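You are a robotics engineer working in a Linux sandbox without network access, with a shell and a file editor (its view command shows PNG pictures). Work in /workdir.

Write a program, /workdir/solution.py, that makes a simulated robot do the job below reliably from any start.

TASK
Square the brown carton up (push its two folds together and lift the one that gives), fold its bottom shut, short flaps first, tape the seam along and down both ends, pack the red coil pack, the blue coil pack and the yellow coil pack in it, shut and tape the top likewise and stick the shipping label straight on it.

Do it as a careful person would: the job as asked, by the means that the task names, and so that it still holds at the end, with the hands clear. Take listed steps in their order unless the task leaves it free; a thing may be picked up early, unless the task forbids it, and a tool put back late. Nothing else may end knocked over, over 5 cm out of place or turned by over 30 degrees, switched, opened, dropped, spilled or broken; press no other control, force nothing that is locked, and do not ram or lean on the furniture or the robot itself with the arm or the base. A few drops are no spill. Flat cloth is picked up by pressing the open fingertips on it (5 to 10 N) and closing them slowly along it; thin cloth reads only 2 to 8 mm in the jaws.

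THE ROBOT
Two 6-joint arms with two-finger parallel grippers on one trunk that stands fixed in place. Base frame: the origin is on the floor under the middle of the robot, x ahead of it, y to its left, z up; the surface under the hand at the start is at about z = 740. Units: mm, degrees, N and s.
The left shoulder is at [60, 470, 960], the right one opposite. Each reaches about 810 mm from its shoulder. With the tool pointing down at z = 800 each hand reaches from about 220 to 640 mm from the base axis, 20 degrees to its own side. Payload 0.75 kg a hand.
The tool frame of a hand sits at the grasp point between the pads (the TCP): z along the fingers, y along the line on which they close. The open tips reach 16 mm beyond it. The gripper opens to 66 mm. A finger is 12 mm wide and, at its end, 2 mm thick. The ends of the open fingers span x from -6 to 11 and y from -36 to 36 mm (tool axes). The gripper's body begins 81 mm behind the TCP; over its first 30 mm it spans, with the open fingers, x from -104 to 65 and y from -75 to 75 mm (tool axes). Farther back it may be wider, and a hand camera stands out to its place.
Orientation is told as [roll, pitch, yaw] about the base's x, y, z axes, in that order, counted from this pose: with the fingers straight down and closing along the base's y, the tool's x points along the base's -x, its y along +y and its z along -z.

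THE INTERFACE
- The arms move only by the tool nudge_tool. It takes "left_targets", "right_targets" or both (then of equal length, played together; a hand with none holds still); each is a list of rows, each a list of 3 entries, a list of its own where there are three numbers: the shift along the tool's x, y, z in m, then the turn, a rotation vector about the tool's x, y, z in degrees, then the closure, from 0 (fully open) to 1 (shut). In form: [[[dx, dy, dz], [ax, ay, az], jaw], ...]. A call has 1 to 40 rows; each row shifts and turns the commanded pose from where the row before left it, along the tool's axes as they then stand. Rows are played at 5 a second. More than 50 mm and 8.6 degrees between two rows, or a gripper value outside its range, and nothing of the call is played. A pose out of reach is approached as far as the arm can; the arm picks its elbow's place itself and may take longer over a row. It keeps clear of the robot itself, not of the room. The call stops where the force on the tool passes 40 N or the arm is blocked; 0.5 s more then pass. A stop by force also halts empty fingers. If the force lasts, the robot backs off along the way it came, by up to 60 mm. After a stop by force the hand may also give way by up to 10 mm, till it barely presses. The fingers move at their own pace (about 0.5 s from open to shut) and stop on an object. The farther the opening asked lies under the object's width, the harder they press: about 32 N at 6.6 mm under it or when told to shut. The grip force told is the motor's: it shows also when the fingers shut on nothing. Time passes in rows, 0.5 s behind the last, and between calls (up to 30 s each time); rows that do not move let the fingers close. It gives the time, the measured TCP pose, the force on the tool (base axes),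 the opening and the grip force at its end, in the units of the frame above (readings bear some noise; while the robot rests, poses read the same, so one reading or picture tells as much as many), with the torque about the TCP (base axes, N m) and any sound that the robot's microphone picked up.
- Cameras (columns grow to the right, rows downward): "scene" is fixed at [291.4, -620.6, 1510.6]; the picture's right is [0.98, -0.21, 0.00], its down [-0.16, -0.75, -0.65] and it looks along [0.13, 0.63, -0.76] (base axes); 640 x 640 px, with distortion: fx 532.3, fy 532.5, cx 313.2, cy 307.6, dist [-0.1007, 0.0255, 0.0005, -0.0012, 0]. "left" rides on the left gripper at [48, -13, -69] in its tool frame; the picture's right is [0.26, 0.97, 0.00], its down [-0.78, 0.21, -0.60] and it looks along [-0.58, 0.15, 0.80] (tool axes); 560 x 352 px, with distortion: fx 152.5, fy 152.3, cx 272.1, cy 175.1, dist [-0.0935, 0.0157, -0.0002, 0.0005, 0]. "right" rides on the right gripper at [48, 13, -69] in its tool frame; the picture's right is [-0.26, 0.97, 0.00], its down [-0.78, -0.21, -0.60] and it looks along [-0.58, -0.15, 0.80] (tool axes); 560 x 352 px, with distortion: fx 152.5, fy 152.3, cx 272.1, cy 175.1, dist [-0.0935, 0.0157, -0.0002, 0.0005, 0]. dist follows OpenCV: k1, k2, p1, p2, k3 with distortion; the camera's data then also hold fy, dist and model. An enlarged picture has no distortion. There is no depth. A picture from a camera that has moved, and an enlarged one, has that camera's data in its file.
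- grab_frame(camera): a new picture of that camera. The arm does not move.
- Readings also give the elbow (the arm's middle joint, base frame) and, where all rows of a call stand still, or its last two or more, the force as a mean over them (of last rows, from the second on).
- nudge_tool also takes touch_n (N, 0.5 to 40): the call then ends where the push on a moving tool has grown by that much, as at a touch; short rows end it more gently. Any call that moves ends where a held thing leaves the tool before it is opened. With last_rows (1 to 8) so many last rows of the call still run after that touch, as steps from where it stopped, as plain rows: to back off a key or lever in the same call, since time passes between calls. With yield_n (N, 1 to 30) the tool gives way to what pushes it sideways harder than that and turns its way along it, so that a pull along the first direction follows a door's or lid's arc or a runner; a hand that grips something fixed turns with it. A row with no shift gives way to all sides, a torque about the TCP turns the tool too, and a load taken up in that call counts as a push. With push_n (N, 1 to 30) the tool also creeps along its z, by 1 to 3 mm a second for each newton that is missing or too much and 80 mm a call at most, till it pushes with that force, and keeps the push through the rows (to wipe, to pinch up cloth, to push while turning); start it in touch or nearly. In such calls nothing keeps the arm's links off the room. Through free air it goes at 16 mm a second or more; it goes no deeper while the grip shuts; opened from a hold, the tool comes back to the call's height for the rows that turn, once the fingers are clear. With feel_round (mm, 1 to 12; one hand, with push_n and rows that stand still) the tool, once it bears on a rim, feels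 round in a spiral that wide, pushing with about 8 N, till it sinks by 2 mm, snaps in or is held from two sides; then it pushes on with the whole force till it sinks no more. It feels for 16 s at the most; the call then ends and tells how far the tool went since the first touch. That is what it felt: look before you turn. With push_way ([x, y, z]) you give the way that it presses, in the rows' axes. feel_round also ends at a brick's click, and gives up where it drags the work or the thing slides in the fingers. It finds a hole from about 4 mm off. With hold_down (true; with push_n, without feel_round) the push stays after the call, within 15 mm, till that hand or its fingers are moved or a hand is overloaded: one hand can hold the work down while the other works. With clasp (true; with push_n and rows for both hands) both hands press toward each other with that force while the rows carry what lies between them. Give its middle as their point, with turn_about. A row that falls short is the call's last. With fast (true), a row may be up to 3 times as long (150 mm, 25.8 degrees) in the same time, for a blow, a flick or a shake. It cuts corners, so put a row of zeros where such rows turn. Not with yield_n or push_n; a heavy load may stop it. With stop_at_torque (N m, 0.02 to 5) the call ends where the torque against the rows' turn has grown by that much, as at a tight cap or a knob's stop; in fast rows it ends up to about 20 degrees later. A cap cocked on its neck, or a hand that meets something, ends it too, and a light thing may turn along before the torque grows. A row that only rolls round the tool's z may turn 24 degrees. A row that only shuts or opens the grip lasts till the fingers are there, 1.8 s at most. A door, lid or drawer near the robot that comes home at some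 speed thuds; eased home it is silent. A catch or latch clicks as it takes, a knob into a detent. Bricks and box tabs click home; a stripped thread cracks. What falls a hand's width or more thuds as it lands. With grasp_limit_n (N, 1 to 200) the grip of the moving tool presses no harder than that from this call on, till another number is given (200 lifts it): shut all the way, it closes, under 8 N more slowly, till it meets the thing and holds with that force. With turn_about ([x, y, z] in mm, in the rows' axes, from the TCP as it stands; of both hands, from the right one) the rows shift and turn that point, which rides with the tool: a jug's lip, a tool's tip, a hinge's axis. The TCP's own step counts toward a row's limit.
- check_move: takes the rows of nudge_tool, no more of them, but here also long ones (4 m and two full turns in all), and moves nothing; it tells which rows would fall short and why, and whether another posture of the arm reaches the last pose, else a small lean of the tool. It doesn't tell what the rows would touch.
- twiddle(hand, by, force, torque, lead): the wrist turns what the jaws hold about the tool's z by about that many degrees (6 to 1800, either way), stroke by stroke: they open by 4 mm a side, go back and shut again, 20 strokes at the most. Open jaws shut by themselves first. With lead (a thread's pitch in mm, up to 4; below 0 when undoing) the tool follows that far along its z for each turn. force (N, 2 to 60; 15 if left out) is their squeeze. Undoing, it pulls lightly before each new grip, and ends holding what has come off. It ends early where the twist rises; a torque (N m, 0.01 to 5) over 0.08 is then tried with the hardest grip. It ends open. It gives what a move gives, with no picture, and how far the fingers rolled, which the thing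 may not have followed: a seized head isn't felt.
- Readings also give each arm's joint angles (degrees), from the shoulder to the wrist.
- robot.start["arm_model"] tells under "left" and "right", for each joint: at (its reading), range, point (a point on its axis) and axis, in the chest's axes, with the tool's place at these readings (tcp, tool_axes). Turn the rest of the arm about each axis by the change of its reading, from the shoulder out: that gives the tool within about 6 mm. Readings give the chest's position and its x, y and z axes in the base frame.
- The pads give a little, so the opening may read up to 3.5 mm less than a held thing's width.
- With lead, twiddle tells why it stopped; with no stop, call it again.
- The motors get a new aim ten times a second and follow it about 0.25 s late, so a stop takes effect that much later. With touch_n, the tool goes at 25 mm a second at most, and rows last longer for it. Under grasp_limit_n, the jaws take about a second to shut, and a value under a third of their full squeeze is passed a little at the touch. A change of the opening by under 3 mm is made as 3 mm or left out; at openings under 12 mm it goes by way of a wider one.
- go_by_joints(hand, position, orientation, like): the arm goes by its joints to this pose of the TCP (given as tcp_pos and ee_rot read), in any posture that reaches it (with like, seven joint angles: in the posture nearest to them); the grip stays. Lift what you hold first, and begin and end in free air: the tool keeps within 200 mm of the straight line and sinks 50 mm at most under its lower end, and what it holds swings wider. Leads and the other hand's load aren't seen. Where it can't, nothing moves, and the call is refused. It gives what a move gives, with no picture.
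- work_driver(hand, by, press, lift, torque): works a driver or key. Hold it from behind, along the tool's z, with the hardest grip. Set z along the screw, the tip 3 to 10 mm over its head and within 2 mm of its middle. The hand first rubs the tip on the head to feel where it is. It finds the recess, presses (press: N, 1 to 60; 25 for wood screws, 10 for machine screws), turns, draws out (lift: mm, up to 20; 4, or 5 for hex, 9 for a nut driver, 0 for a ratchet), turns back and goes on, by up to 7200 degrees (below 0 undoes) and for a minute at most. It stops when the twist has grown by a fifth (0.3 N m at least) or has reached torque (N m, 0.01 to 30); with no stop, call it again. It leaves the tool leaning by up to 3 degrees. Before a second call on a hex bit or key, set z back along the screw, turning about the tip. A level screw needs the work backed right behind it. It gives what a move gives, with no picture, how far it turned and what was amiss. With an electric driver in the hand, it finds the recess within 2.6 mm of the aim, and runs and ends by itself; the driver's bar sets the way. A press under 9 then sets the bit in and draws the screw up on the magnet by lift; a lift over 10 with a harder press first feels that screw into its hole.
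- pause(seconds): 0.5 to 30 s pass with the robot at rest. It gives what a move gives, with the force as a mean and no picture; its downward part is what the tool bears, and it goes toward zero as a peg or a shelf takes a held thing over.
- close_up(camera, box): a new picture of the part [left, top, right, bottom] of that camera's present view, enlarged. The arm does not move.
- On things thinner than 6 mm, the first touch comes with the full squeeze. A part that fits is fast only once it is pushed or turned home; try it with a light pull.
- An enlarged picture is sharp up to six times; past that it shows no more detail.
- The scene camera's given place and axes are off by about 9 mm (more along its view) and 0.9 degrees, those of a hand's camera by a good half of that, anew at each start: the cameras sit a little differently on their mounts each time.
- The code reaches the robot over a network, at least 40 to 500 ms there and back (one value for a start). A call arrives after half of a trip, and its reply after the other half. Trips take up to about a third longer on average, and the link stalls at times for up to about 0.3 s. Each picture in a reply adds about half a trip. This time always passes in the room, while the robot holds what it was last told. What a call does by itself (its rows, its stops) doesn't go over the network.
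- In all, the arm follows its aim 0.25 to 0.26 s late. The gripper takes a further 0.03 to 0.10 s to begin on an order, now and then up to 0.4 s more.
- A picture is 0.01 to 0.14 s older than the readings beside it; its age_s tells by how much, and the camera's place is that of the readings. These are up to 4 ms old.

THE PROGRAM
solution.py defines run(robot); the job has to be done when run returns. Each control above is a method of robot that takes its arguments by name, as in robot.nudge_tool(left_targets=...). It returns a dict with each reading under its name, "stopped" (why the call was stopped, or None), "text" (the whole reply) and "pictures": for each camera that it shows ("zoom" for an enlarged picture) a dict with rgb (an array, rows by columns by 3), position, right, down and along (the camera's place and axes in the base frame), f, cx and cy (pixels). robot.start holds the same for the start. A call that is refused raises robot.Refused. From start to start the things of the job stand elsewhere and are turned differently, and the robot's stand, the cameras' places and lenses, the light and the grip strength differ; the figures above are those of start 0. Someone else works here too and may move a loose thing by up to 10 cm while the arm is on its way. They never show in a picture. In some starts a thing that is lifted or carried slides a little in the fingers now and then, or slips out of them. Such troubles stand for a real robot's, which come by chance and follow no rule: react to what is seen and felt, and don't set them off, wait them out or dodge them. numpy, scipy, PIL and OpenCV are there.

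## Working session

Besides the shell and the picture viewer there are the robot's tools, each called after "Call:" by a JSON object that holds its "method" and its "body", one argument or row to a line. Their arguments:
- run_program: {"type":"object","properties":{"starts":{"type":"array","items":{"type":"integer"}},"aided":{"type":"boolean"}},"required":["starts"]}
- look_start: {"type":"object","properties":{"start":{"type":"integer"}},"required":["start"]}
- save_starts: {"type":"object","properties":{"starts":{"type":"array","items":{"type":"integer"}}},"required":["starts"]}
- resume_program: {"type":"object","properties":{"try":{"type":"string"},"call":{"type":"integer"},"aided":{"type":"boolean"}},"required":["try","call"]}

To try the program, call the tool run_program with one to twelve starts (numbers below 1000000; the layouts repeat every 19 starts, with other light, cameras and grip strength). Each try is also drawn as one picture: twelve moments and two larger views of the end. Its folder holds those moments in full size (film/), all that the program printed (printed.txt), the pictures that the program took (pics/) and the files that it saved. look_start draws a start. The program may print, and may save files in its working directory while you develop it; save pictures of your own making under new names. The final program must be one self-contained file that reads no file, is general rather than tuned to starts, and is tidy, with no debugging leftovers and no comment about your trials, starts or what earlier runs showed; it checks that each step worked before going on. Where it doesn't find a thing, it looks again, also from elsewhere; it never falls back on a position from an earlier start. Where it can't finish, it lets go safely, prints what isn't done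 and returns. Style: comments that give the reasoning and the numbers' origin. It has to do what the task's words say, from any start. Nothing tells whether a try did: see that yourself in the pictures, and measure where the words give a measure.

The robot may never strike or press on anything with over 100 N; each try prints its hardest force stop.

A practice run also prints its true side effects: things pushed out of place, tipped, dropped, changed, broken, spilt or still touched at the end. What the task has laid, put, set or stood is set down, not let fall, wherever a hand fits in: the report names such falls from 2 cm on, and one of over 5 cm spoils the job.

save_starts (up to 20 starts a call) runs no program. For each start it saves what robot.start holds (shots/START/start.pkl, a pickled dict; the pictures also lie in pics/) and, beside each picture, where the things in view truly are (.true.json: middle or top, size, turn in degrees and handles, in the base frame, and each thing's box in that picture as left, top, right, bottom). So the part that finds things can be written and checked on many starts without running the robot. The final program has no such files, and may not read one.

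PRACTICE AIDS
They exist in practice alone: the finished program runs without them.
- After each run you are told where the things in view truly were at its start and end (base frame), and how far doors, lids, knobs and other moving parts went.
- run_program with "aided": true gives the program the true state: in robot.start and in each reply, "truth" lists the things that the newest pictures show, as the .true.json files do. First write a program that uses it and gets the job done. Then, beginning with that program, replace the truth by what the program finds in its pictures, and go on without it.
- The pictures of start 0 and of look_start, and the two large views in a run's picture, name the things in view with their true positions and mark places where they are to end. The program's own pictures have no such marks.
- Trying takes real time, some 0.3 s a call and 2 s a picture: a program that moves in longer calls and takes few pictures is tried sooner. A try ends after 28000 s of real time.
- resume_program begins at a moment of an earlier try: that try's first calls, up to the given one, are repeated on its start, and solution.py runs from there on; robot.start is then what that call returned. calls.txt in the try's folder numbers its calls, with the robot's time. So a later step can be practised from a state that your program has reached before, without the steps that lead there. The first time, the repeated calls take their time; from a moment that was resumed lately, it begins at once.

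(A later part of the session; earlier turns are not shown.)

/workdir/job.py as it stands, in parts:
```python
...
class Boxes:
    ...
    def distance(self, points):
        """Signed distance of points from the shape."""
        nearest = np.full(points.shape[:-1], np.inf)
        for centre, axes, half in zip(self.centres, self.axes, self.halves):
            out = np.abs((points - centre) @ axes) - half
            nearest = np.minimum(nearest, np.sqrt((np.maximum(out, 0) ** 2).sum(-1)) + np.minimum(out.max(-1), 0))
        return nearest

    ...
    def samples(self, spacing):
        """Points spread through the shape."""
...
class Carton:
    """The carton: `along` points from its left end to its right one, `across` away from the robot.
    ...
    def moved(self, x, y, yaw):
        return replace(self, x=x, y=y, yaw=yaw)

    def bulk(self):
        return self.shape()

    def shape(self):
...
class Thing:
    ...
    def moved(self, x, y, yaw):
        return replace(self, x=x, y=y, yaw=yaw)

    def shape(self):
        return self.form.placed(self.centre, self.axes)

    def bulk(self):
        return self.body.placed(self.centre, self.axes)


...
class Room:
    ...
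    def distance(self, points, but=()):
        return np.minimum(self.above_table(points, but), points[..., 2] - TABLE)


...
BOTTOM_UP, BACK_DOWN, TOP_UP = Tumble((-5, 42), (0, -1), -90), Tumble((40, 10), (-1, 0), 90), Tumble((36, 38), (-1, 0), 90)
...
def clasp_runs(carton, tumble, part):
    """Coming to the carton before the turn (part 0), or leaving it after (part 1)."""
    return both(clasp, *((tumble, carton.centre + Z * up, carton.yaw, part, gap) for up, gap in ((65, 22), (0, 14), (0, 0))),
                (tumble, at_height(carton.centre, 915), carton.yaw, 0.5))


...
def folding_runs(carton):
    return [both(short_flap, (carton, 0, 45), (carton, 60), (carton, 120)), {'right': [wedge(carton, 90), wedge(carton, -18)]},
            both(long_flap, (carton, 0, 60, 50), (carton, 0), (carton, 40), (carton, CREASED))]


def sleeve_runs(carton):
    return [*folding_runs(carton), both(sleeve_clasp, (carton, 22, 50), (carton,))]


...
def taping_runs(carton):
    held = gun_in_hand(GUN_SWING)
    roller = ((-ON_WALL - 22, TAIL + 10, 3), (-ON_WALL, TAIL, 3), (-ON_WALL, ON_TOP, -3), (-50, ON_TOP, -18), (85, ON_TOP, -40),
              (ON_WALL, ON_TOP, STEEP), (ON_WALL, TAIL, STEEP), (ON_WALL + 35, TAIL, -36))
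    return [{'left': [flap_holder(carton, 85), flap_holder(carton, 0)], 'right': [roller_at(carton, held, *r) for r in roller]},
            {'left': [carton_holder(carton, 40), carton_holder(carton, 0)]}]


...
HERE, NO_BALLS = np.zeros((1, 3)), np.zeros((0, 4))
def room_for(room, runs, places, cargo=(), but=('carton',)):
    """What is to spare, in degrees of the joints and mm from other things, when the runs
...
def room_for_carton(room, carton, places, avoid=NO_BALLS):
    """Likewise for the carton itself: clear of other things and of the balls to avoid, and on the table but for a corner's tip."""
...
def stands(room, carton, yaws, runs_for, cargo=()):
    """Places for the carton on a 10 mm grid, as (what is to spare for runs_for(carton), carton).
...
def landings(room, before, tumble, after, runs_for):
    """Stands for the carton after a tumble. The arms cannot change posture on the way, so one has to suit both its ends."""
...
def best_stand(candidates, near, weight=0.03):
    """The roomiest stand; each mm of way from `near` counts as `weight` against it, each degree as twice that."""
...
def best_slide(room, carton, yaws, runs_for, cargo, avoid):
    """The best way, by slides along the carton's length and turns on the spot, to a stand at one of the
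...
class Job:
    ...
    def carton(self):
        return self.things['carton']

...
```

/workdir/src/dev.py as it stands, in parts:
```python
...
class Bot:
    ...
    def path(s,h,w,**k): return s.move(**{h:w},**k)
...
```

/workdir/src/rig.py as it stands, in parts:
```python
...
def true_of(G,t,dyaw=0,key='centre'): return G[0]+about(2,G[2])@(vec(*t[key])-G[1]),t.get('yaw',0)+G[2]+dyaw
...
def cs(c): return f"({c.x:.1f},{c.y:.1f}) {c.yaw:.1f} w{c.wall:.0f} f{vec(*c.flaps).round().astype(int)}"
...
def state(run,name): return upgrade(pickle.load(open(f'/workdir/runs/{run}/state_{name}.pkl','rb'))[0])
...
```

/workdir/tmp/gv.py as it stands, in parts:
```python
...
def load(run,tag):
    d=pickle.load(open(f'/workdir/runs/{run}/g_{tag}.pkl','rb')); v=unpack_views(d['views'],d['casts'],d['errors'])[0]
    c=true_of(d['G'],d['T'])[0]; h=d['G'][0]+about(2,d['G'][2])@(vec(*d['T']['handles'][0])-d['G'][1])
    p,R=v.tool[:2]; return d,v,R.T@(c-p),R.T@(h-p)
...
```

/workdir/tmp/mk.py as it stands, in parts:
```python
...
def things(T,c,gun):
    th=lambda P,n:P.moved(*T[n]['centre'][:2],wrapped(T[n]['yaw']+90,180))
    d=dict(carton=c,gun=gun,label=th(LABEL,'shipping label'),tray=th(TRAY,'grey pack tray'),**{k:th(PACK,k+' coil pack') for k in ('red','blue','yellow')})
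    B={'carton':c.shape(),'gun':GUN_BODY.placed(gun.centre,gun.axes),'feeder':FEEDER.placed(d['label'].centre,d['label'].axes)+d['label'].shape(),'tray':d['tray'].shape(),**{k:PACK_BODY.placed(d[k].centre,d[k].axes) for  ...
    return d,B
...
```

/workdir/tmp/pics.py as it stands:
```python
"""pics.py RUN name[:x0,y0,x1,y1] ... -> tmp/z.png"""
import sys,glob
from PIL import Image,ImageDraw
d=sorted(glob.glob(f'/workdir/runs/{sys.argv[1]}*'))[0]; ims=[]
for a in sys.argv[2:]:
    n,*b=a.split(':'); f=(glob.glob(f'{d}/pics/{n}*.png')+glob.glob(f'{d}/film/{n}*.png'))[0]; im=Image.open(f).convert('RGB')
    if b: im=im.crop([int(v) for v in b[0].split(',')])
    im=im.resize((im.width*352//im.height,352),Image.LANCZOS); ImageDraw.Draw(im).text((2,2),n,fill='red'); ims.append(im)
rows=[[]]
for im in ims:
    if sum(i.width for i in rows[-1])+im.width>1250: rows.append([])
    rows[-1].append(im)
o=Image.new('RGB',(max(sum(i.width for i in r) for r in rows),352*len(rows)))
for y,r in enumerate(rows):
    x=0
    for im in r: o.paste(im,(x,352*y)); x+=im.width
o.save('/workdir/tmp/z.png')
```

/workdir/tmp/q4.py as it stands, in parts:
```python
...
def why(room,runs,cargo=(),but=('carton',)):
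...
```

```bash
cd /workdir; cut -c1-200 runs/115_start4023/log.txt | head -70; echo; cut -c1-200 runs/115_start4019/log.txt | head -50
```

```text
## checkpoint s1 call 38 t None
[41] find red tape gun 130 (475,-618,-85) [-2.5  0.1 -0.2]
[49] find red tape gun 60 (473,-619,-84) [-3.3 -0.9 -0.1]
[53] find red tape gun 130 (439,-661,-46) [-3.2  0.4 -0.1]
## checkpoint s2 call 53 t None
[70] seen (388.0,-245.9) -92.9 w39 f[0 0 0 0] 0.35 d [-17.  -5.] true ? lb0 Fb0 bb0 bt0 lt0 Ft0 lw2
[76] seen (399.4,-261.0) -92.8 w6 f[0 0 0 0] 0.70 d [ -5. -20.] true ? lb0 Fb0 bb0 lt0 bt0 Ft0 lw2
[76] seen (399.9,-261.0) -92.8 w2 f[0 0 0 0] 1.00 d [ -5. -20.] true ? lb0 Fb0 bb0 lt0 bt0 Ft0 lw2
[93] seen (367.9,-270.1) -85.9 w2 f[0 0 0 0] 1.00 d [ -2. -11.] true ? lb0 Fb0 bb0 bt0 lt0 Ft0 lw2
[110] seen (356.7,-253.1) -82.5 w2 f[0 0 0 0] 1.00 d [-10.   4.] true ? lb0 Fb0 bb0 lt0 bt0 Ft0 lw2
[122] force [32. 12.] ['attempt2370', 'square1900']
[123] force [34. 25.] ['attempt2370', 'square1920']
[140] seen (350.9,-190.0) -82.4 w85 f[0 0 0 0] 0.97 d [  4. -11.] true [ 351.1 -190.9  818.5] -82.3 bb0 lb0 rb0 Fb0 bt0 rt0 lt0 Ft0 lw85
## checkpoint s3 call 140 t None
[150] force [31. 23.] ['attempt2370', 'stand_bottom_up1960']
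[160] seen (403.3,-143.0) -87.9 w81 f[ 2 -2 -1  1] 0.96 d [3. 7.] true [ 403.3 -145.1  866. ] -88.0 lb0 rb0 bb0 Fb0 lt0 rt0 lw82
## checkpoint s4 call 160 t None
[176] seen (404.7,-136.7) -85.9 w90 f[ 1 -9 -1  2] 0.86 d [1. 6.] true [ 404.8 -143.1  871. ] -87.7 lb0 rb0 Fb0 bb0 lt0 rt0 lw92
[194] seen (403.5,-136.1) -88.1 w87 f[50 42  0  0] 0.72 d [-1.  1.] true [ 403.8 -140.1  871.5] -86.7 rb58 lb73 Fb0 bb1 lt0 rt0 lw91
[200] seen (402.8,-132.4) -86.4 w91 f[50 38  0  1] 0.82 d [-2.  4.] true [ 403.8 -140.1  871.5] -86.7 rb58 lb73 Fb0 bb1 lt0 rt0 lw91
[200] seen (402.8,-132.4) -86.4 w91 f[50 38  0  1] 0.82 d [-2.  4.] true [ 403.8 -140.1  871.5] -86.7 rb58 lb73 Fb0 bb1 lt0 rt0 lw91
[200] TROUBLE fold the bottom's short flaps: a short flap is not creased ['crease2008']
[200] recover
[212] seen (406.1,-140.4) -87.3 w90 f[46 51 -1  2] 0.82 d [ 3. -8.] true [ 403.8 -140.1  871.5] -86.7 rb58 lb73 Fb0 bb1 lt0 rt0 Ft1 lw91
[232] seen (404.6,-135.1) -88.0 w87 f[51 87  9  0] 0.76 d [-1.  5.] true [ 404.3 -139.1  871.5] -86.5 lb74 rb76 Fb0 bb1 lt0 rt0 lw90
[232] TROUBLE fold the bottom's short flaps: a short flap is not creased ['crease2008']
[232] recover
[242] seen (405.9,-139.8) -87.0 w90 f[46 75 -1  2] 0.80 d [ 1. -5.] true [ 404.3 -139.1  871.5] -86.5 rb76 lb74 Fb0 bb1 lt0 rt0 Ft0 lw90
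[262] seen (404.1,-134.0) -87.6 w86 f[50 88  0  0] 0.78 d [-2.  6.] true [ 403.8 -138.1  871.5] -86.2 lb74 Fb0 rb77 bb1 lt0 Ft0 rt0 lw90
[262] TROUBLE fold the bottom's short flaps: a short flap is not creased ['crease2008']
[262] recover
[272] seen (405.6,-139.0) -86.8 w89 f[47 77 -1  2] 0.80 d [ 1. -5.] true [ 403.8 -138.1  871.5] -86.2 rb77 lb74 Fb0 bb1 lt0 rt0 Ft0 lw90
[292] seen (404.0,-133.3) -87.4 w86 f[51 88  0  0] 0.77 d [-2.  6.] true [ 403.8 -138.1  871.5] -86.2 lb75 Fb0 rb78 bb1 lt0 Ft0 rt0 lw89
[292] TROUBLE fold the bottom's short flaps: a short flap is not creased ['crease2008']
[292] recover
[302] seen (405.3,-138.4) -86.7 w89 f[47 76 -1  2] 0.79 d [ 1. -5.] true [ 403.8 -138.1  871.5] -86.2 rb78 lb75 Fb0 bb1 lt0 rt0 Ft0 lw89
[322] seen (403.5,-132.5) -87.5 w86 f[50 88  0  0] 0.76 d [-2.  6.] true [ 402.8 -137.1  871. ] -86.2 lb75 Fb0 rb78 bb1 lt0 Ft1 rt0 lw89
[322] TROUBLE fold the bottom's short flaps: a short flap is not creased ['crease2008']
GAVE UP fold the bottom's short flaps
[322] recover
[332] seen (404.7,-137.5) -86.8 w89 f[47 77 -1  2] 0.79 d [ 1. -5.] true [ 402.8 -137.1  871. ] -86.2 rb78 lb75 Fb0 bb1 lt0 rt0 Ft1 lw89

## checkpoint s1 call 38 t None
[41] find red tape gun 130 (334,-539,-80) [-1.9  2.   0.2]
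[49] find red tape gun 60 (332,-540,-81) [-3.9  0.7 -0.5]
[53] find red tape gun 130 (332,-566,-48) [-3.3  0.1 -0.3]
## checkpoint s2 call 53 t None
[82] seen (344.5,-76.4) -98.3 w92 f[0 0 0 0] 0.97 d [-0.  1.] true [343.7 -76.  819. ] -98.0 bb0 lb0 rb0 bt0 lt0 rt0 lw92
## checkpoint s3 call 82 t None
[102] seen (360.8,-92.0) -89.6 w89 f[ 2 -3  1  1] 0.98 d [ 1. -2.] true [360.9 -92.3 866. ] -89.2 lb0 rb0 Fb0 bb0 lt0 rt0 lw89
## checkpoint s4 call 102 t None
[120] seen (359.3,-92.6) -89.1 w89 f[72 79  1  1] 0.94 d [-2. -1.] true [359.4 -92.3 866. ] -88.4 lb76 rb76 Fb0 bb0 lt0 rt0 Ft1 lw89
## checkpoint s5 call 120 t None
[156] seen (361.1,-95.0) -87.4 w89 f[85 84 44 48] 0.99 d [ 2. -2.] true [361.  -94.8 866. ] -87.2 rb87 lb87 Fb44 bb46 lt0 Ft0 rt0 lw89
## checkpoint s6 call 156 t None
[176] seen (362.7,-184.0) -34.8 w91 f[84 84 45 41] 0.91 d [2. 1.] true [ 362.7 -183.8  866. ] -34.4 lb86 Fb44 rb86 bb44 lt0 rt0 Ft0 lw90
~ tapi 363,-184,-35 10
[179] find red tape gun 130 (334,-566,-46) [-1.1 -0.3  1. ]
[187] find red tape gun 60 (331,-567,-46) [-3.1 -0.1  0.2]
[243] heard [' snap']
[244] tape [72.  8.] [ 2.  0. -5.] -146,-43:![  3  -3 -13] -128,-43F5:r -128,-29F8:r -130,-8:r -101,16:r -50,16:rr 25,16:rrrr 70,16:rrr 82,16:r 100,16:r 128,-6F-9:r 128,-43F-11:r 128,-43F-9:s 165,-33:
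[254] find red tape gun 130 (329,-567,-46) [-2.5 -0.1 -1. ]
[262] seen (362.5,-184.3) -34.4 w90 f[90 90 89 88] 0.89 d [-0. -0.] true [ 363.2 -183.3  866. ] -34.0 lb90 rb90 Fb90 bb90 lt0 rt0 Ft0 lw90
## checkpoint s7 call 264 t None
[283] seen (343.8,-165.2) -84.4 w90 f[90 90 87 85] 0.96 d [ 1. -1.] true [ 343.9 -165.   866. ] -84.1 rb90 lb90 Fb90 bb90 lt0 rt0 Ft0 lw90
~ <lam 344,-165,-84 22
[305] seen (360.3,-111.5) -80.4 w89 f[90 90 90 90] 0.98 d [ 0. -1.] true [ 359.7 -111.8  819. ] -79.7 lb90 bb90 rb90 Fb90 bt1 lt0 rt0 lw90
## checkpoint s8 call 305 t None
[323] seen (411.1,-102.8) -90.4 w90 f[1 0 2 1] 0.96 d [ 1. -3.] true [ 411.1 -102.6  792. ] -89.7 lb90 rb90 lt0 rt0 bt1 Ft0 lw90
## checkpoint s9 call 323 t None
[326] find red coil pack 130 (383,194,5) [ 3.   3.4 -0.7]
~ pack  14
[333] find red coil pack 8 (382,193,6) [ 2.1  2.3 -0.2]
[337] hold red [33.  8. 27.]
[339] hold red [33.  7. 27.]
[349] find red coil pack 130 (279,57,15) [-2.5 -1.  -0.2]
[354] find red coil pack 8 (284,59,15) [ 2.   0.9 -0. ]
[358] hold red [31.  5. 28.]
[364] hold red [33.  5. 28.]
[374] seen (411.4,-103.2) -90.0 w90 f[1 1 1 1] 0.97 d [ 0. -0.] true [ 411.1 -102.6  792. ] -89.7 lb90 lt0 rt0 Ft0 bt1 lw90
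## checkpoint s10 call 374 t None
[377] find blue coil pack 130 (372,283,2) [-0.8  4.  -2.1]
~ pack  13
[382] find blue coil pack 8 (376,281,3) [ 2.7  1.7 -0.7]
[386] hold blue [32.  6. 26.]
[388] hold blue [32.  6. 26.]
[396] find blue coil pack 130 (280,56,14) [-0.9 -0.9 -0.3]
[401] find blue coil pack 8 (284,58,14) [ 2.9  1.5 -0.4]
[405] hold blue [32.  5. 28.]
[411] hold blue [33.  5. 29.]
[421] seen (412.0,-102.6) -90.1 w90 f[1 0 1 1] 1.00 d [1. 1.] true [ 411.1 -102.6  792. ] -89.7 rb90 lb90 rt0 lt0 bt1 Ft0 lw90
## checkpoint s11 call 421 t None
```

```bash
cd /workdir; sed -n 156,178p runs/115_start4023/calls.txt | cut -c1-200; cat tmp/pc.py | head -40; ls runs/115_start4023/pics | sed -n 40,75p | tr '\n' ' '
```

```text
156 341.6 s grab_frame
157 344.4 s nudge_tool
158 344.4 s grab_frame
159 348.3 s nudge_tool
160 348.4 s grab_frame
161 354.0 s nudge_tool
162 360.9 s nudge_tool
163 361.0 s grab_frame
164 361.1 s grab_frame
165 361.2 s grab_frame
166 363.1 s nudge_tool
167 364.1 s nudge_tool
168 365.8 s nudge_tool
169 369.0 s nudge_tool
170 371.4 s nudge_tool
171 376.3 s nudge_tool
172 376.4 s grab_frame
173 379.2 s nudge_tool
174 379.3 s grab_frame
175 384.3 s nudge_tool
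176 384.3 s grab_frame
177 389.2 s nudge_tool
178 392.4 s nudge_tool
"""pc.py RUNDIR call[:box].. : pictures by call number (nearest earlier)"""
import sys,subprocess,os
sys.path.insert(0,'/workdir/tmp')
calls=[l.split() for l in open(f'/workdir/runs/{sys.argv[1]}/calls.txt') if l[0].isdigit()]
frames=[int(c[0]) for c in calls if c[-1]=='grab_frame']
pics=sorted(f for f in os.listdir(f'/workdir/runs/{sys.argv[1]}/pics') if f.endswith('.png') and not f.startswith('000'))
args=[]
for a in sys.argv[2:]:
    n,*b=a.split(':'); i=max(i for i,f in enumerate(frames) if f<=int(n)); args.append(':'.join([pics[i][:-4],*b])); print(frames[i],pics[i])
subprocess.run(['python3','/workdir/tmp/pics.py',sys.argv[1],*args])
049_scene.png 053_right.json 053_right.png 057_right.json 057_right.png 058_scene.json 058_scene.png 062_right.json 062_right.png 067_right.json 067_right.png 072_right.json 072_right.png 073_scene.json 073_scene.png 083_right.json 083_right.png 086_right.json 086_right.png 088_left.json 088_left.png 090_right.json 090_right.png 093_right.json 093_right.png 095_left.json 095_left.png 099_right.json 099_right.png 100_scene.json 100_scene.png 110_right.json 110_right.png 112_right.json 112_right.png 115_left.json 
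```

```bash
cd /workdir; python3 tmp/pc.py 115_start4023 165:200,150,480,400 172 174 176 181:200,150,480,400 ; cat tmp/pics.py
```

```text
165 196_scene.png
172 203_right.png
174 205_right.png
176 208_left.png
181 213_scene.png
"""pics.py RUN name[:x0,y0,x1,y1] ... -> tmp/z.png"""
import sys,glob
from PIL import Image,ImageDraw
d=sorted(glob.glob(f'/workdir/runs/{sys.argv[1]}*'))[0]; ims=[]
for a in sys.argv[2:]:
    n,*b=a.split(':'); f=(glob.glob(f'{d}/pics/{n}*.png')+glob.glob(f'{d}/film/{n}*.png'))[0]; im=Image.open(f).convert('RGB')
    if b: im=im.crop([int(v) for v in b[0].split(',')])
    im=im.resize((im.width*352//im.height,352),Image.LANCZOS); ImageDraw.Draw(im).text((2,2),n,fill='red'); ims.append(im)
rows=[[]]
for im in ims:
    if sum(i.width for i in rows[-1])+im.width>1250: rows.append([])
    rows[-1].append(im)
o=Image.new('RGB',(max(sum(i.width for i in r) for r in rows),352*len(rows)))
for y,r in enumerate(rows):
    x=0
    for im in r: o.paste(im,(x,352*y)); x+=im.width
o.save('/workdir/tmp/z.png')
```

View /workdir/tmp/z.png

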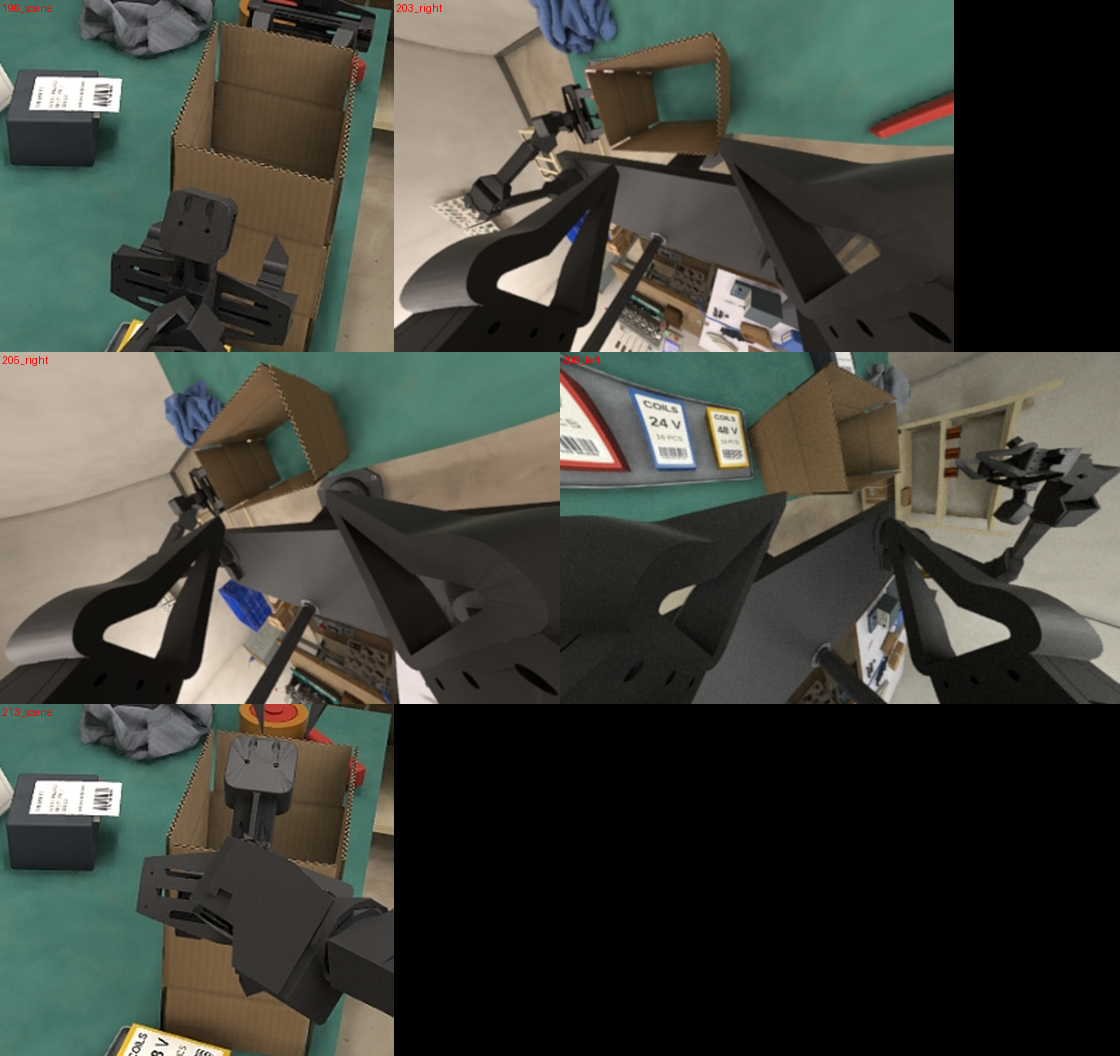

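```bash
cd /workdir; cat src/rig.py | head -150; cat tmp/q4.py; cat parts/30_shapes.py | sed -n 60,151p
```

```text
"""dev rig around job.py: logging, truth, checkpoints, dry runs"""
import sys,os,pickle,time,traceback,json,glob; sys.path.insert(0,'/workdir'); sys.path.insert(0,'/workdir/tmp')
import job
from job import *
from show import save,draw,classes
_log=None
def log(*a):
    global _log
    if _log is None: _log=open('log.txt','a')
    print(*a,file=_log,flush=True)
class Spy:
    def __init__(s,robot,n=0):
        s.r=robot; s.n=n; s.T={}; s.start=robot.start; s.Refused=robot.Refused; s.note(robot.start); s.dry=isinstance(robot,Dry)
    def note(s,r):
        s.last=r; s.seen=[]
        for t in r.get('truth') or []: s.T[t['name']]=t; s.seen.append(t['name'])
    def __getattr__(s,name):
        def f(**k):
            s.n+=1; r=getattr(s.r,name)(**k); s.note(r)
            if 'left_ft_force' in r and not s.dry:
                f=[np.linalg.norm(r[h+'_ft_force']) for h in HANDS]
                if max(f)>30: log(f'[{s.n}] force',vec(*f).round(),[x.name+str(x.lineno) for x in traceback.extract_stack() if x.filename.endswith('job.py')][:2])
            if r.get('stopped') or 'out of reach' in r['text']: log(f'[{s.n}] !!',[l[:230] for l in r['text'].split('\n') if l.startswith('stopped') or 'out of reach' in l])
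            odd=[w for l in r['text'].split('\n') if l.startswith('heard:') for w in l[6:].split(',') if w.strip()!='rip']
            if odd: log(f'[{s.n}] heard',odd)
            return r
        return f
class Dry:
    dry=True
    class Refused(Exception): pass
    def __init__(s,start): s.start=start; s.r={k:v for k,v in start.items() if k!='pictures'}; s.r['text']=''; s.rows=0
    def fill(s):
        s.r['stopped']=None
        for h,a in s.body.arms.items():
            c=forward(h,joints_for(h,a.aim,a.errors)); s.r[h+'_tcp_pos']=c.p; s.r[h+'_ft_force']=[0,0,0]; s.r[h+'_ee_rot']=Rotation.from_matrix(c.R@FINGERS_DOWN).as_euler('xyz',degrees=True); s.r[h+'_joint angles']=np.insert(joints_for(h,a.aim,a.errors),2,0); s.r[h+'_gripper_width']=max(a.opening,52 if a.holds in COLOURS else 22)
        return dict(s.r)
    def nudge_tool(s,**k):
        for v in k.values():
            if isinstance(v,list):
                assert 0<len(v)<=40
                for d,a,j in v: assert np.linalg.norm(d)<=.05 and np.linalg.norm(a)<=8.6 and 0<=j<=1
                n=len(v)
        s.rows+=n; return s.fill()
    def go_by_joints(s,**k): return s.fill()
    def pause(s,**k): return s.fill()
    def grab_frame(s,camera):
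        p=dict(s.start['pictures'][camera])
        if camera in HANDS:
            a=s.body.arms[camera]; m=s.body.mounts[camera]; R=a.read.R@m.R; p.update(position=a.read.p+a.read.R@m.p,right=R[:,0],down=R[:,1],along=R[:,2])
        return {'pictures':{camera:p},'text':'','stopped':None}
def begin(robot,state=None):
    if state is None: J=Job(Spy(robot))
    else:
        J,n,T=pickle.load(open(state,'rb')); J.body.robot=Spy(robot,n); J.body.robot.T={**T,**J.body.robot.T}
    if isinstance(robot,Dry): robot.body=J.body
    return J
def checkpoint(J,name):
    s=J.body.robot; J.body.robot=None; pickle.dump((J,s.n,s.T),open(f'state_{name}.pkl','wb')); J.body.robot=s; log('## checkpoint',name,'call',s.n,'t',s.last.get('time'))
def pack_views(views): return [(v.camera,cv2.imencode('.png',v.rgb)[1],v.mount,v.joints,v.lens,v.distortion) for v in views]
def unpack_views(P,casts,errors):
    return [View(c,dict(rgb=cv2.imdecode(im,1),f=K[0,0],fy=K[1,1],cx=K[0,2],cy=K[1,2],dist=d),m,q,casts[c]).place(errors) for c,im,m,q,K,d in P]
def err(a): return a.pose.p+a.pose.R@FINGERTIP-a.goal.p-a.goal.R@FINGERTIP
def gauge(c,T):
    """truth frame -> the program's frame, from the flat carton"""
    t=T['brown carton']; return (c.centre-75*c.along)*vec(1,1,0),vec(*t['centre'][:2],0),c.yaw-t['yaw']
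def true_of(G,t,dyaw=0,key='centre'): return G[0]+about(2,G[2])@(vec(*t[key])-G[1]),t.get('yaw',0)+G[2]+dyaw
def versus(G,thing,t,dyaw=0):
    if thing is None: return 'NONE'
    if t is None: return f'({thing.x:.0f},{thing.y:.0f},{thing.yaw:.0f})'
    p,a=true_of(G,t,dyaw); return str(vec(thing.x-p[0],thing.y-p[1],wrapped(thing.yaw-a,180)))
def truecarton(J):
    """truth in the program's frame: centre, yaw, wall, hinge angles"""
    s=J.body.robot
    if s.dry or not s.T: return ''
    T={n[13:]:s.T[n] for n in s.seen if n.startswith('brown carton')}; G=J.G
    ang=' '.join(''.join(w[0] for w in k.split()[:2]).replace('fb','Fb').replace('ft','Ft')+str(round(t['now'])) for k,t in sorted(T.items(),key=lambda a:a[0].split()[1:2]) if 'now' in t and k not in('back wall','right wall'))
    if 'left wall' in T and 'right wall' in T:
        l,r=(true_of(G,T[k])[0] for k in('left wall','right wall')); return f"true {(l+r)/2} {bearing(r-l):.1f} {ang}"
    return 'true ? '+ang
def cs(c): return f"({c.x:.1f},{c.y:.1f}) {c.yaw:.1f} w{c.wall:.0f} f{vec(*c.flaps).round().astype(int)}"
def watch(J):
    """log each measurement"""
    def wrap(c,views,room,span=0):
        f,share=_fc(c,views,room,span); J.body.robot.views=views
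        log(f'[{J.body.robot.n}] seen',cs(f),f'{share:.2f}','d',(f.centre-c.centre)[:2].round(),truecarton(J))
        pickle.dump(dict(views=pack_views(views),casts=J.body.casts,errors=J.body.errors,expected=c,found=f,room=room,T={n:J.body.robot.T[n] for n in J.body.robot.seen}),open(f'm{J.body.robot.n:03d}.pkl','wb'))
        return f,share
    job.find_carton=wrap
    if J.body.robot.dry:
        job.Body.feel_down=lambda b,p:{h:np.zeros(3) for h in p}
        job.find_held_pack=lambda v,c,e:e; job.find_carton=lambda c,v,r,span=0:(c,1); job.find=lambda t,*a:t
_fc=job.find_carton

def resume(robot,run,name):
    import re
    J=begin(robot,f'/workdir/runs/{run}/state_{name}.pkl')
    if not hasattr(J,'G'): J.G=gauge(J.carton,J.body.robot.T)
    for k in SOUGHT:
        t=J.things[k]; J.things[k]=SOUGHT[k].thing.moved(t.x,t.y,t.yaw)
    watch(J); watch_find(J); return upgrade(J)
def guarded(J,f):
    try: f()
    except Trouble as e:
        log('TROUBLE',e,[l.strip().split(', ',1)[1] for l in traceback.format_exc().split('\n') if 'job.py' in l])
        if J.body.robot.dry: raise
def feel(J,tag='',hands=HANDS,truth=True):
    s=J.body.robot; F={h:vec(*s.last.get(h+'_ft_force',(0,0,0))).round().astype(int) for h in hands}
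    if truth and not s.dry: s.grab_frame(camera='scene')
    log(f'[{s.n}]',tag,*[f'{h[0]} F{F[h]} off{J.body.arms[h].offset.round().astype(int)} w{J.body.arms[h].width:.1f}' for h in hands],truecarton(J) if truth else '')
def trueroller(J,R):
    """true roller (way, across, up), lean, and the carton's shift"""
    s=J.body.robot; s.grab_frame(camera='scene'); g=s.T['red tape gun']; c=true_of(J.G,g)[0]; h=J.G[0]+about(2,J.G[2])@(vec(*g['handles'][0])-J.G[1])
    A=J.body.right.pose.R@R.held(0).R; A=Rotation.align_vectors([unit(c-h),A[:,2]],[unit(vec(93,18,0)),Z],weights=[100,1])[0].as_matrix()
    r=(c+A@ROLLER-R.carton.point(0,0,TOP))@R.axes; t=s.T['brown carton']; m=true_of(J.G,t)[0]+R.carton.across*77
    return f"true {r.round().astype(int)} lean {math.degrees(math.atan2(A[:,0]@R.axes[:,0],-A[2,0])):.0f} carton {((m-R.carton.centre)@R.axes).round().astype(int)}"
def watch_roller(J,truth=True):
    go=job.Roller.go
    def wrap(R,way,up,lean,push=(0,0),twist=0,trim=0,**k):
        h=go(R,way,up,lean,push,twist,trim,**k); s=J.body.robot
        if s.dry: return ['rip','snap']
        F=vec(*s.last['right_ft_force'])@R.axes
        log(f'[{s.n}] {way:.0f} {up:.0f} {lean} F{push} lack{R.lack.round().astype(int)} tw{R.twist:.1f} b{R.bias.round().astype(int)} f{F.round().astype(int)}',trueroller(J,R) if truth else '',' '.join(h)); return h
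    job.Roller.go=wrap
    def held(v):
        x=(72,0) if J.body.robot.dry else _fh(v); log('hold',x); return x
    job.find_held_gun=held
_fh=job.find_held_gun
def viewof(J,path):
    p=json.load(open(path[:-4]+'.json')); p['rgb']=cv2.imread(path)[...,::-1].copy(); return J.body.view(path[:-4].split('_')[-1],p)
def state(run,name): return upgrade(pickle.load(open(f'/workdir/runs/{run}/state_{name}.pkl','rb'))[0])
def watch_find(J):
    def wrap(thing,views,masks,span,turn):
        f=_f(thing,views,masks,span,turn); s=J.body.robot
        name={gun_masks:'red tape gun',label_masks:'shipping label',tray_masks:'grey pack tray'}.get(masks) or getattr(masks,'keywords',{}).get('colour','label')+' coil pack'
        if masks.__class__ is partial and 'colour' not in masks.keywords: name='shipping label'
        log(f'[{s.n}] find',name,span,None if f is None else f'({f.x:.0f},{f.y:.0f},{f.yaw:.0f})',versus(J.G,f,s.T.get(name),0 if 'gun' in name else 90) if f is not None and name in s.seen else ''); return f
    def held(v,c,e): h=_fp(v,c,e); log(f'[{J.body.robot.n}] hold',c,h if h is None else h.round()); return h
    if not J.body.robot.dry: job.find=wrap; job.find_held_pack=held
_fp=job.find_held_pack
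_f=job.find
def watch_steps(J,first=0,last=99):
    """the whole job with a checkpoint before each step"""
    steps=J.steps(); rec=job.__dict__.setdefault('_rec',job.Job.recover)
    def recover(s):
        e=sys.exc_info(); log(f'[{s.body.robot.n}] recover'); rec(s)
    job.Job.recover=recover
    for i,(what,step) in enumerate(steps):
        if not first<=i<=last: continue
        def logged():
            try: step()
import sys; sys.path.insert(0,'/workdir/src')
from rig import *
cargo=[('right', gun_cargo(gun_in_hand(GUN_SWING)))]
def why(room,runs,cargo=(),but=('carton',)):
    out=[]
    for run in runs:
        for hand,poses in run.items():
            q,r=room_along(hand,*stacked(poses)); b=r.argmax(); m=np.minimum(q[b]-JOINT_RANGE[0],JOINT_RANGE[1]-q[b]); out.append((r[b],f'{hand[0]}joint p{room_in_joints(q[b]).argmin()} q{np.unravel_index(m.argmin(),m.shape)[1]} w{np.abs(q[b][:,4]).min():.0f}'))
            balls=np.vstack([hand_balls(hand,poses[-1].opening or 20),*(b for h,b in cargo if h==hand)]); pts=np.array([p.p+balls[:,:3]@p.R.T for p in poses])
            for n,s in {**room.things,'fixed':room.fixed}.items():
                if n not in but: d=s.distance(pts)-balls[:,3]+5; i,j=np.unravel_index(d.argmin(),d.shape); out.append((d.min(),f'{hand[0]} {n} p{i} b{j}'))
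    return [f'{v:.0f} {t}' for v,t in sorted(out)[:3]]
if __name__=='__main__':
  for r in sys.argv[1:]:
    J=state(r,'s14'); c=J.carton; c2=state(r,'s15').carton; c2=c.moved(c2.x,c2.y,c2.yaw); L=J.things['label']
    S=stands(J.room,c,range(-70,-9,5),taping_runs,cargo); s,b=max(S,key=lambda e:e[0])
    print(r[9:],f'label {L.x:.0f},{L.y:.0f},{L.yaw:.0f} from {c.x:.0f},{c.y:.0f} to {c2.x:.0f},{c2.y:.0f},{c2.yaw:.0f}',why(J.room,taping_runs(c2),cargo),f'| best {s:.0f} {b.x},{b.y},{b.yaw}',why(J.room,taping_runs(b),cargo))
        for (inner, run, out, length, hinge), upper, lower in zip(walls, self.flaps, self.other_flaps):
            middle = inner + out * BOARD / 2
            boxes.append((middle, columns(run, out, Z), (length + BOARD * sin(self.wall), BOARD, 2 * hinge)))
            for end, angle in ((Z, upper), (-Z, lower)):
                way, face = end * cos(angle) - out * sin(angle), out * cos(angle) + end * sin(angle)
                boxes.append((middle + end * hinge + way * FLAP / 2, columns(run, face, way), (length - 4, BOARD, FLAP)))
        return Boxes(boxes).placed(self.centre, about(2, self.yaw) @ about(0, 90 * self.lying))


def block(x, y, z, size):
    return Boxes([(vec(x, y, z), np.eye(3), size)])


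def disc(x, y, z, radius, thickness):
    """Eight boxes turned about z make a 16-sided disc."""
    size = (2 * radius * 0.99, 2 * radius * 0.197, thickness)
    return Boxes((vec(x, y, z), about(2, 22.5 * i), size) for i in range(8))


@dataclass
class Thing:
    """A rigid thing on the table: `form` is the part that it is known by, `body` all that must not
    be hit, and `z` the height of its own origin."""
    form: Boxes
    body: Boxes
    z: float
    x: float = 0
    y: float = 0
    yaw: float = 0

    @property
    def centre(self):
        return vec(self.x, self.y, self.z)

    @property
    def axes(self):
        return about(2, self.yaw)

    def moved(self, x, y, yaw):
        return replace(self, x=x, y=y, yaw=yaw)

    def shape(self):
        return self.form.placed(self.centre, self.axes)

    def bulk(self):
        return self.body.placed(self.centre, self.axes)


# The tape gun in its own axes: x from the handle to the nose, y toward the blade, z along the roll's axis.
GUN_HANDLE = block(-86.5, -17, 0, (128, 19, 31))
GUN_HUB = disc(36.5, 9.5, 25.5, 37.7, 2)
GUN_ROLL = disc(36.5, 9.5, 1, 55, 50)
ROLLER, ROLLER_RADIUS = vec(137.6, -46, 0), 14
GUN_WEIGHT, GUN_BALANCE = 4.5, vec(25, 5, 0)
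GUN = Thing(GUN_HANDLE + GUN_HUB,
            GUN_HANDLE + GUN_ROLL + block(115, -30, 0, (75, 62, 56)) + block(20, -15, -27, (130, 70, 4)), TABLE + 29)

# The gun is taken 76 mm behind its middle. Its weight swings it down between the pads; it is let swing
# to 72 degrees, where it lies nearly in line with the hand and the jaws bear the roller's push best.
GUN_HOLD, GUN_SWING = vec(-76, -18, -4), 72
GUN_NOSE = vec(226, 0, -25)                    # the nose's lower edge, from the hold


def gun_in_hand(swing, along=0, twist=0):
    """The gun's pose in tool axes. It swings and twists about the fingertips."""
    R = columns(vec(cos(swing), 0, sin(swing)), -Y, vec(sin(swing), 0, -cos(swing))) @ about(2, twist)
    return Pose(vec(2, 0, 12) - R @ (GUN_HOLD + X * along), R)


# Packs, tray and label have their x along a pack's or the label's length. The label overhangs its feeder by 30.
COLOURS = ('red', 'blue', 'yellow')
PACK_SIZE, STICKER_SIZE, PACK_WEIGHT = (104, 54, 44), (88, 46, 0.6), 1.5
PACK = Thing(block(0, 0, 22, STICKER_SIZE), block(0, 0, 0, PACK_SIZE), TABLE + 26)
TRAY = Thing(*[block(0, 0, 0, (150, 270, 14))] * 2, TABLE + 7)
LABEL_LENGTH, LABEL_WIDTH = 114, 76
LABEL_SHEET = block(0, 0, 0, (LABEL_LENGTH, LABEL_WIDTH, 0.6))
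LABEL = Thing(LABEL_SHEET, LABEL_SHEET + block(32, 0, -38, (122, 120, 74)), TABLE + 75)
# The platform's top is at 833; the robot refuses to bring a hand down to it, so 12 mm are added.
PLATFORM = block(-110, 0, 423, (600, 1600, 844))

# The fingertips take a pack's long sides 30 mm beyond its middle and 7 above it, and the hand leans back by
# 28 degrees: in the carton, the bracket then passes the far flap and the camera the near one.
PACK_HOLD = vec(30, 7, 28)
ODD_HOLDS = vec(30, 7, 5), vec(0, 7, 28)       # for a pack that lies hard by the platform, or before the carton


def pack_in_hand(along, up, lean, aside=0, twist=0):
    """A pack's pose in tool axes."""
    R = leaning(X, lean).T @ about(2, twist)
    return Pose(FINGERTIP - R @ vec(along, aside, up), R)
```

```bash
cd /workdir; sed -n 150,260p src/rig.py; cat > tmp/s1.py <<'E'
import sys; sys.path.insert(0,'/workdir/tmp')
from q4 import *
J=state('115_start4023','s4'); c=J.carton; print(cs(c), J.things['tray'].centre,J.things['tray'].yaw)
Jn,n,T=pickle.load(open('runs/115_start4023/state_s4.pkl','rb'))
print(true_of(J.G,T['grey pack tray']),T['grey pack tray'])
print('tray dist',J.things['tray'].bulk().distance(c.shape().samples(10)).min(), room_for_carton(J.room,c,HERE), room_for(J.room,folding_runs(c),HERE),why(J.room,sleeve_runs(c)))
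J3=state('115_start4023','s3')
standing = Carton(0, 0, 0, lying=False, wall=J3.carton.wall)
L=landings(J3.room,J3.carton,BOTTOM_UP,standing,sleeve_runs); b=best_stand(L,J3.carton); print(cs(b),[s for s,k in L if k is b],room_for_carton(J3.room,b,HERE),why(J3.room,[clasp_runs(b,BOTTOM_UP,1),*sleeve_runs(b)]))
for s,k in sorted(L,key=lambda e:-e[0])[:8]: print(round(s,1),cs(k),room_for_carton(J3.room,k,HERE).round(),why(J3.room,[clasp_runs(k,BOTTOM_UP,1),*sleeve_runs(k)]))
E
python3 tmp/s1.py
```

```text
            try: step()
            except Trouble as e:
                log(f'[{J.body.robot.n}] TROUBLE {what}:',e,[l.strip().split(', ')[2][3:]+l.strip().split(', ')[1][5:] for l in traceback.format_exc().split('\n') if 'job.py' in l]); raise
        if not J.attempt(what,logged):
            log('GAVE UP',what); J.give_up(); return False
        if i==0:
            if J.body.robot.T: J.G=gauge(J.carton,J.body.robot.T)
            watch(J); watch_find(J)
        checkpoint(J,f's{i+1}')
    return True
def upgrade(J):
    for a in J.body.arms.values(): a.__dict__.setdefault('holds',None); a.__dict__.setdefault('force',0)
    J.room.fixed=PLATFORM+Boxes(J.room.fixed.boxes[1:]); J.body.__dict__.setdefault('rows_a_call',ROWS); J.room.__dict__.setdefault('caution',0)
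    for k,v in dict(gun_home=None,views=[],or_else=[],handle_width=21.7,gun_hold=(72,0),pack_hold=PACK_HOLD,label_laid=False).items(): J.__dict__.setdefault(k,v)
    return J
def watch_tape(J):
    """one line for each pass"""
    go,fin=job.__dict__.setdefault('_ro',(job.Roller.go,job.Roller.finish))
    def wrap(R,way,up,lean,push=(0,0),*a,**k):
        h=go(R,way,up,lean,push,*a,**k)
        if J.body.robot.dry: return ['rip','snap']
        R.__dict__.setdefault('tr',[]).append(f"{way:.0f},{up:.0f}"+(f"F{push[0]}" if push[0] and not push[1] else '')+':'+''.join(x[0] for x in h)+(f"!{R.lack.round().astype(int)}" if abs(R.lack).max()>9 else '')); return h
    def finish(R):
        try: fin(R)
        finally: log(f'[{J.body.robot.n}] tape',vec(*R.hold).round(),R.bias.round(),' '.join(x for x in getattr(R,'tr',[]) if x[-1]!=':'))
    job.Roller.go=wrap; job.Roller.finish=finish
    if J.body.robot.dry:
        job.find_held_gun=lambda v: (72,0); job.is_taped=lambda c,v: True
def start_of(robot):
    p=robot.start['left_tcp_pos']
    return os.environ.get('START')
def watch_route(J):
    fr=job.__dict__.setdefault('_fr',job.find_route)
    def wrap(hand,start,goal,balls,distance,sway=2):
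        try: return fr(hand,start,goal,balls,distance,sway)
        except Trouble:
            pts,r=arm_balls(hand,np.stack([start,goal]),balls); room=J.room
            for q,p in zip((start,goal),pts):
                d={n:s.distance(p)-r for n,s in {**room.things,'fixed':room.fixed}.items()}; d['table']=p[:,2]-TABLE-r; d['all']=distance(p)-r
                log('  route',hand,q.round(),{n:(int(v.min()),int(v.argmin())) for n,v in d.items() if v.min()<25},len(balls))
            s=J.body.robot; J.body.robot=None; pickle.dump((J,hand,start,goal,balls,sway),open(f'route_{os.environ.get("START","")}.pkl','wb')); J.body.robot=s
            raise
    job.find_route=wrap
def watch_bring(J):
    _bring=job.__dict__.setdefault('_b',job.Job.bring)
    def bring(s,yaws,runs,cargo=(),avoid=NO_BALLS,**k):
        c0=s.carton; c=_bring(s,yaws,runs,cargo,avoid,**k); log('~',getattr(runs,'__name__','')[:4],f'{c.x:.0f},{c.y:.0f},{c.yaw:.0f}' if c is not c0 else '',int(min(room_for(s.room,runs(c),HERE,cargo),room_for_carton(s.room,c,HERE,avoid))[0])); return c
    job.Job.bring=bring
def carry_on(robot,run,i,last=99):
    J=resume(robot,run,f's{i}'); watch_bring(J); watch_route(J); watch_tape(J); watch_steps(J,i,last); return J
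def spy_moves(J,truth=False):
    mv=job.Body.move
    def move(b,paths,**k):
        try: mv(b,paths,**k)
        finally: feel(J,str(traceback.extract_stack()[-2].lineno),hands=list(paths),truth=truth)
    job.Body.move=move
def flat_truth(J):
    s=J.body.robot; s.grab_frame(camera='scene'); t=s.T['brown carton']; p,a=true_of(J.G,t)
    return p+heading(a)*75,a
class Slow(Exception): pass
def timed(J,limit=60,rows=40):
    """log real time of calls; abort when the simulation crawls"""
    J.body.rows_a_call=rows; call=job.__dict__.setdefault('_call',job.Body.call)
    def wrap(b,control,moving=(),**k):
        t=time.time(); t0=b.robot.__dict__.get('tl')
        try: call(b,control,moving,**k)
        finally:
            dt=time.time()-t; t1=b.robot.last.get('time'); b.robot.tl=t1
            if t0 and t1: J.times=getattr(J,'times',[])+[f'{[x.lineno for x in traceback.extract_stack() if x.filename.endswith("job.py") and x.lineno>1700 and x.name!='logged'][-1:]}'[1:-1]+f':{dt/(t1-t0):.1f}']
            if dt>limit: log('SLOW',dt); raise Slow()
    job.Body.call=wrap
def label_truth(J,tag=''):
    s=J.body.robot; s.grab_frame(camera='scene'); t=s.T.get('shipping label'); c=J.carton
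    if 'shipping label' in s.seen: p,a=true_of(J.G,t); d=p-c.point(0,0,TOP); log(tag,'label',vec(d@c.along,d@c.across,d[2]).round(1),round(wrapped(a-c.yaw,90),1),t.get('size'),truecarton(J))
(403.3,-143.0) -87.9 w81 f[ 2 -2 -1  1] [462.7 118.2 747. ] -7.357052458890059
(array([462.2, 115.1, 747. ]), np.float64(-96.29917347634579)) {'name': 'grey pack tray', 'centre': [465.0, 122.0, 747.0], 'size': [270.0, 150.0, 14.0], 'yaw': -96.0, 'tilt': 0, 'foot_top_z': [740.0, 754.0]}
tray dist 20.51992826055448 [7.5] [7.5] ['8 ljoint p1 q1 w13', '21 rjoint p3 q4 w64', '23 rjoint p0 q4 w81']
(400.0,-150.0) -90.0 w85 f[0 0 0 0] [np.float64(9.25070727158283)] [12.2] ['9 l blue p1 b19', '9 ljoint p1 q1 w14', '13 l yellow p2 b19']
9.3 (400.0,-150.0) -90.0 w85 f[0 0 0 0] [12.] ['9 l blue p1 b19', '9 ljoint p1 q1 w14', '13 l yellow p2 b19']
8.8 (400.0,-160.0) -90.0 w85 f[0 0 0 0] [22.] ['9 ljoint p1 q1 w14', '9 l yellow p2 b19', '12 ljoint p2 q1 w61']
8.7 (390.0,-150.0) -90.0 w85 f[0 0 0 0] [13.] ['9 ljoint p1 q1 w14', '10 l blue p1 b19', '12 l yellow p2 b19']
8.4 (410.0,-150.0) -90.0 w85 f[0 0 0 0] [11.] ['8 ljoint p1 q1 w15', '9 l blue p1 b19', '12 ljoint p2 q1 w62']
7.9 (390.0,-160.0) -90.0 w85 f[0 0 0 0] [22.] ['8 ljoint p1 q1 w13', '9 l yellow p2 b19', '14 ljoint p2 q1 w60']
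7.9 (380.0,-150.0) -90.0 w85 f[0 0 0 0] [15.] ['8 ljoint p1 q1 w13', '10 l blue p1 b19', '12 l yellow p2 b19']
7.5 (360.0,-140.0) -90.0 w85 f[0 0 0 0] [8.] ['7 ljoint p1 q1 w12', '9 l blue p1 b19', '17 l yellow p2 b19']
7.3 (390.0,-170.0) -90.0 w85 f[0 0 0 0] [22.] ['7 ljoint p1 q1 w12', '8 l yellow p2 b19', '13 ljoint p2 q1 w59']
```

```bash
cd /workdir; python3 - <<'E'
import sys; sys.path.insert(0,'/workdir/tmp')
from q4 import *
J=state('115_start4019','s14'); c=J.carton; L=J.things['label']; print('label',L.centre,L.yaw,'gun',J.things['gun'].centre,J.things['gun'].yaw,'tray',J.things['tray'].centre)
there,stops=best_slide(J.room,c,range(-55,-14,5),taping_runs,cargo,NO_BALLS); print(there,[cs(s) for s in stops],why(J.room,taping_runs(stops[-1]),cargo))
k=c.moved(364.3,-245.9,-52.4); print(why(J.room,taping_runs(k),cargo))
S=stands(J.room,c,range(-70,-9,5),taping_runs,cargo)
for s,b in sorted(S,key=lambda e:-e[0])[:10]: print(round(s,1),b.x,b.y,b.yaw,why(J.room,taping_runs(b),cargo),room_for_carton(J.room,b,HERE).round())
E
python3 tmp/pc.py 115_start4019 583:100,150,540,560 
```

```text
label [ 552.6 -260.   815. ] -20.09376897605045 gun [ 328.9 -566.8  769. ] -46.20463166102748 tray [377.1 280.8 747. ]
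0.5310462703741976 ['(411.4,-79.8) -95.0 w90 f[85 86 43 44]', '(411.4,-79.8) -115.0 w90 f[85 86 43 44]', '(381.4,-139.8) -115.0 w90 f[85 86 43 44]', '(381.4,-139.8) -105.0 w90 f[85 86 43 44]', '(361.4,-209.8) -105.0 w90 f[85 86 43 44]', '(361.4,-209.8) -90.0 w90 f[85 86 43 44]', '(361.4,-239.8) -90.0 w90 f[85 86 43 44]', '(361.4,-239.8) -50.0 w90 f[85 86 43 44]'] ['1 ljoint p0 q1 w48', '8 rjoint p5 q4 w69', '11 ljoint p0 q1 w23']
['-13 ljoint p0 q1 w53', '4 rjoint p5 q4 w68', '9 ljoint p0 q1 w23']
6.1 340.0 -240.0 -50 ['6 r fixed p7 b77', '7 rjoint p5 q4 w68', '9 ljoint p0 q1 w44'] [18.]
5.0 350.0 -240.0 -50 ['5 ljoint p0 q1 w46', '8 rjoint p5 q4 w68', '13 ljoint p0 q1 w23'] [10.]
4.9 350.0 -220.0 -45 ['5 r fixed p7 b77', '11 rjoint p5 q4 w69', '17 ljoint p1 q1 w38'] [8.]
4.9 350.0 -210.0 -45 ['5 r fixed p7 b77', '7 rjoint p5 q4 w69', '15 r label p0 b82'] [11.]
4.7 350.0 -230.0 -45 ['5 r fixed p7 b77', '12 rjoint p5 q4 w70', '14 ljoint p0 q1 w26'] [5.]
3.6 340.0 -250.0 -50 ['4 ljoint p0 q1 w45', '6 r fixed p7 b77', '9 rjoint p5 q4 w68'] [17.]
3.5 350.0 -250.0 -45 ['3 ljoint p0 q1 w30', '5 r fixed p7 b77', '10 ljoint p0 q1 w39'] [7.]
3.2 350.0 -240.0 -45 ['5 r fixed p7 b77', '9 ljoint p0 q1 w28', '13 ljoint p1 q1 w38'] [3.]
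2.4 360.0 -210.0 -45 ['7 rjoint p5 q4 w70', '10 r label p1 b82', '15 r fixed p7 b77'] [2.]
1.4 350.0 -230.0 -50 ['1 rjoint p5 q4 w68', '10 ljoint p0 q1 w45', '16 ljoint p0 q1 w21'] [7.]
583 630_right.png
```

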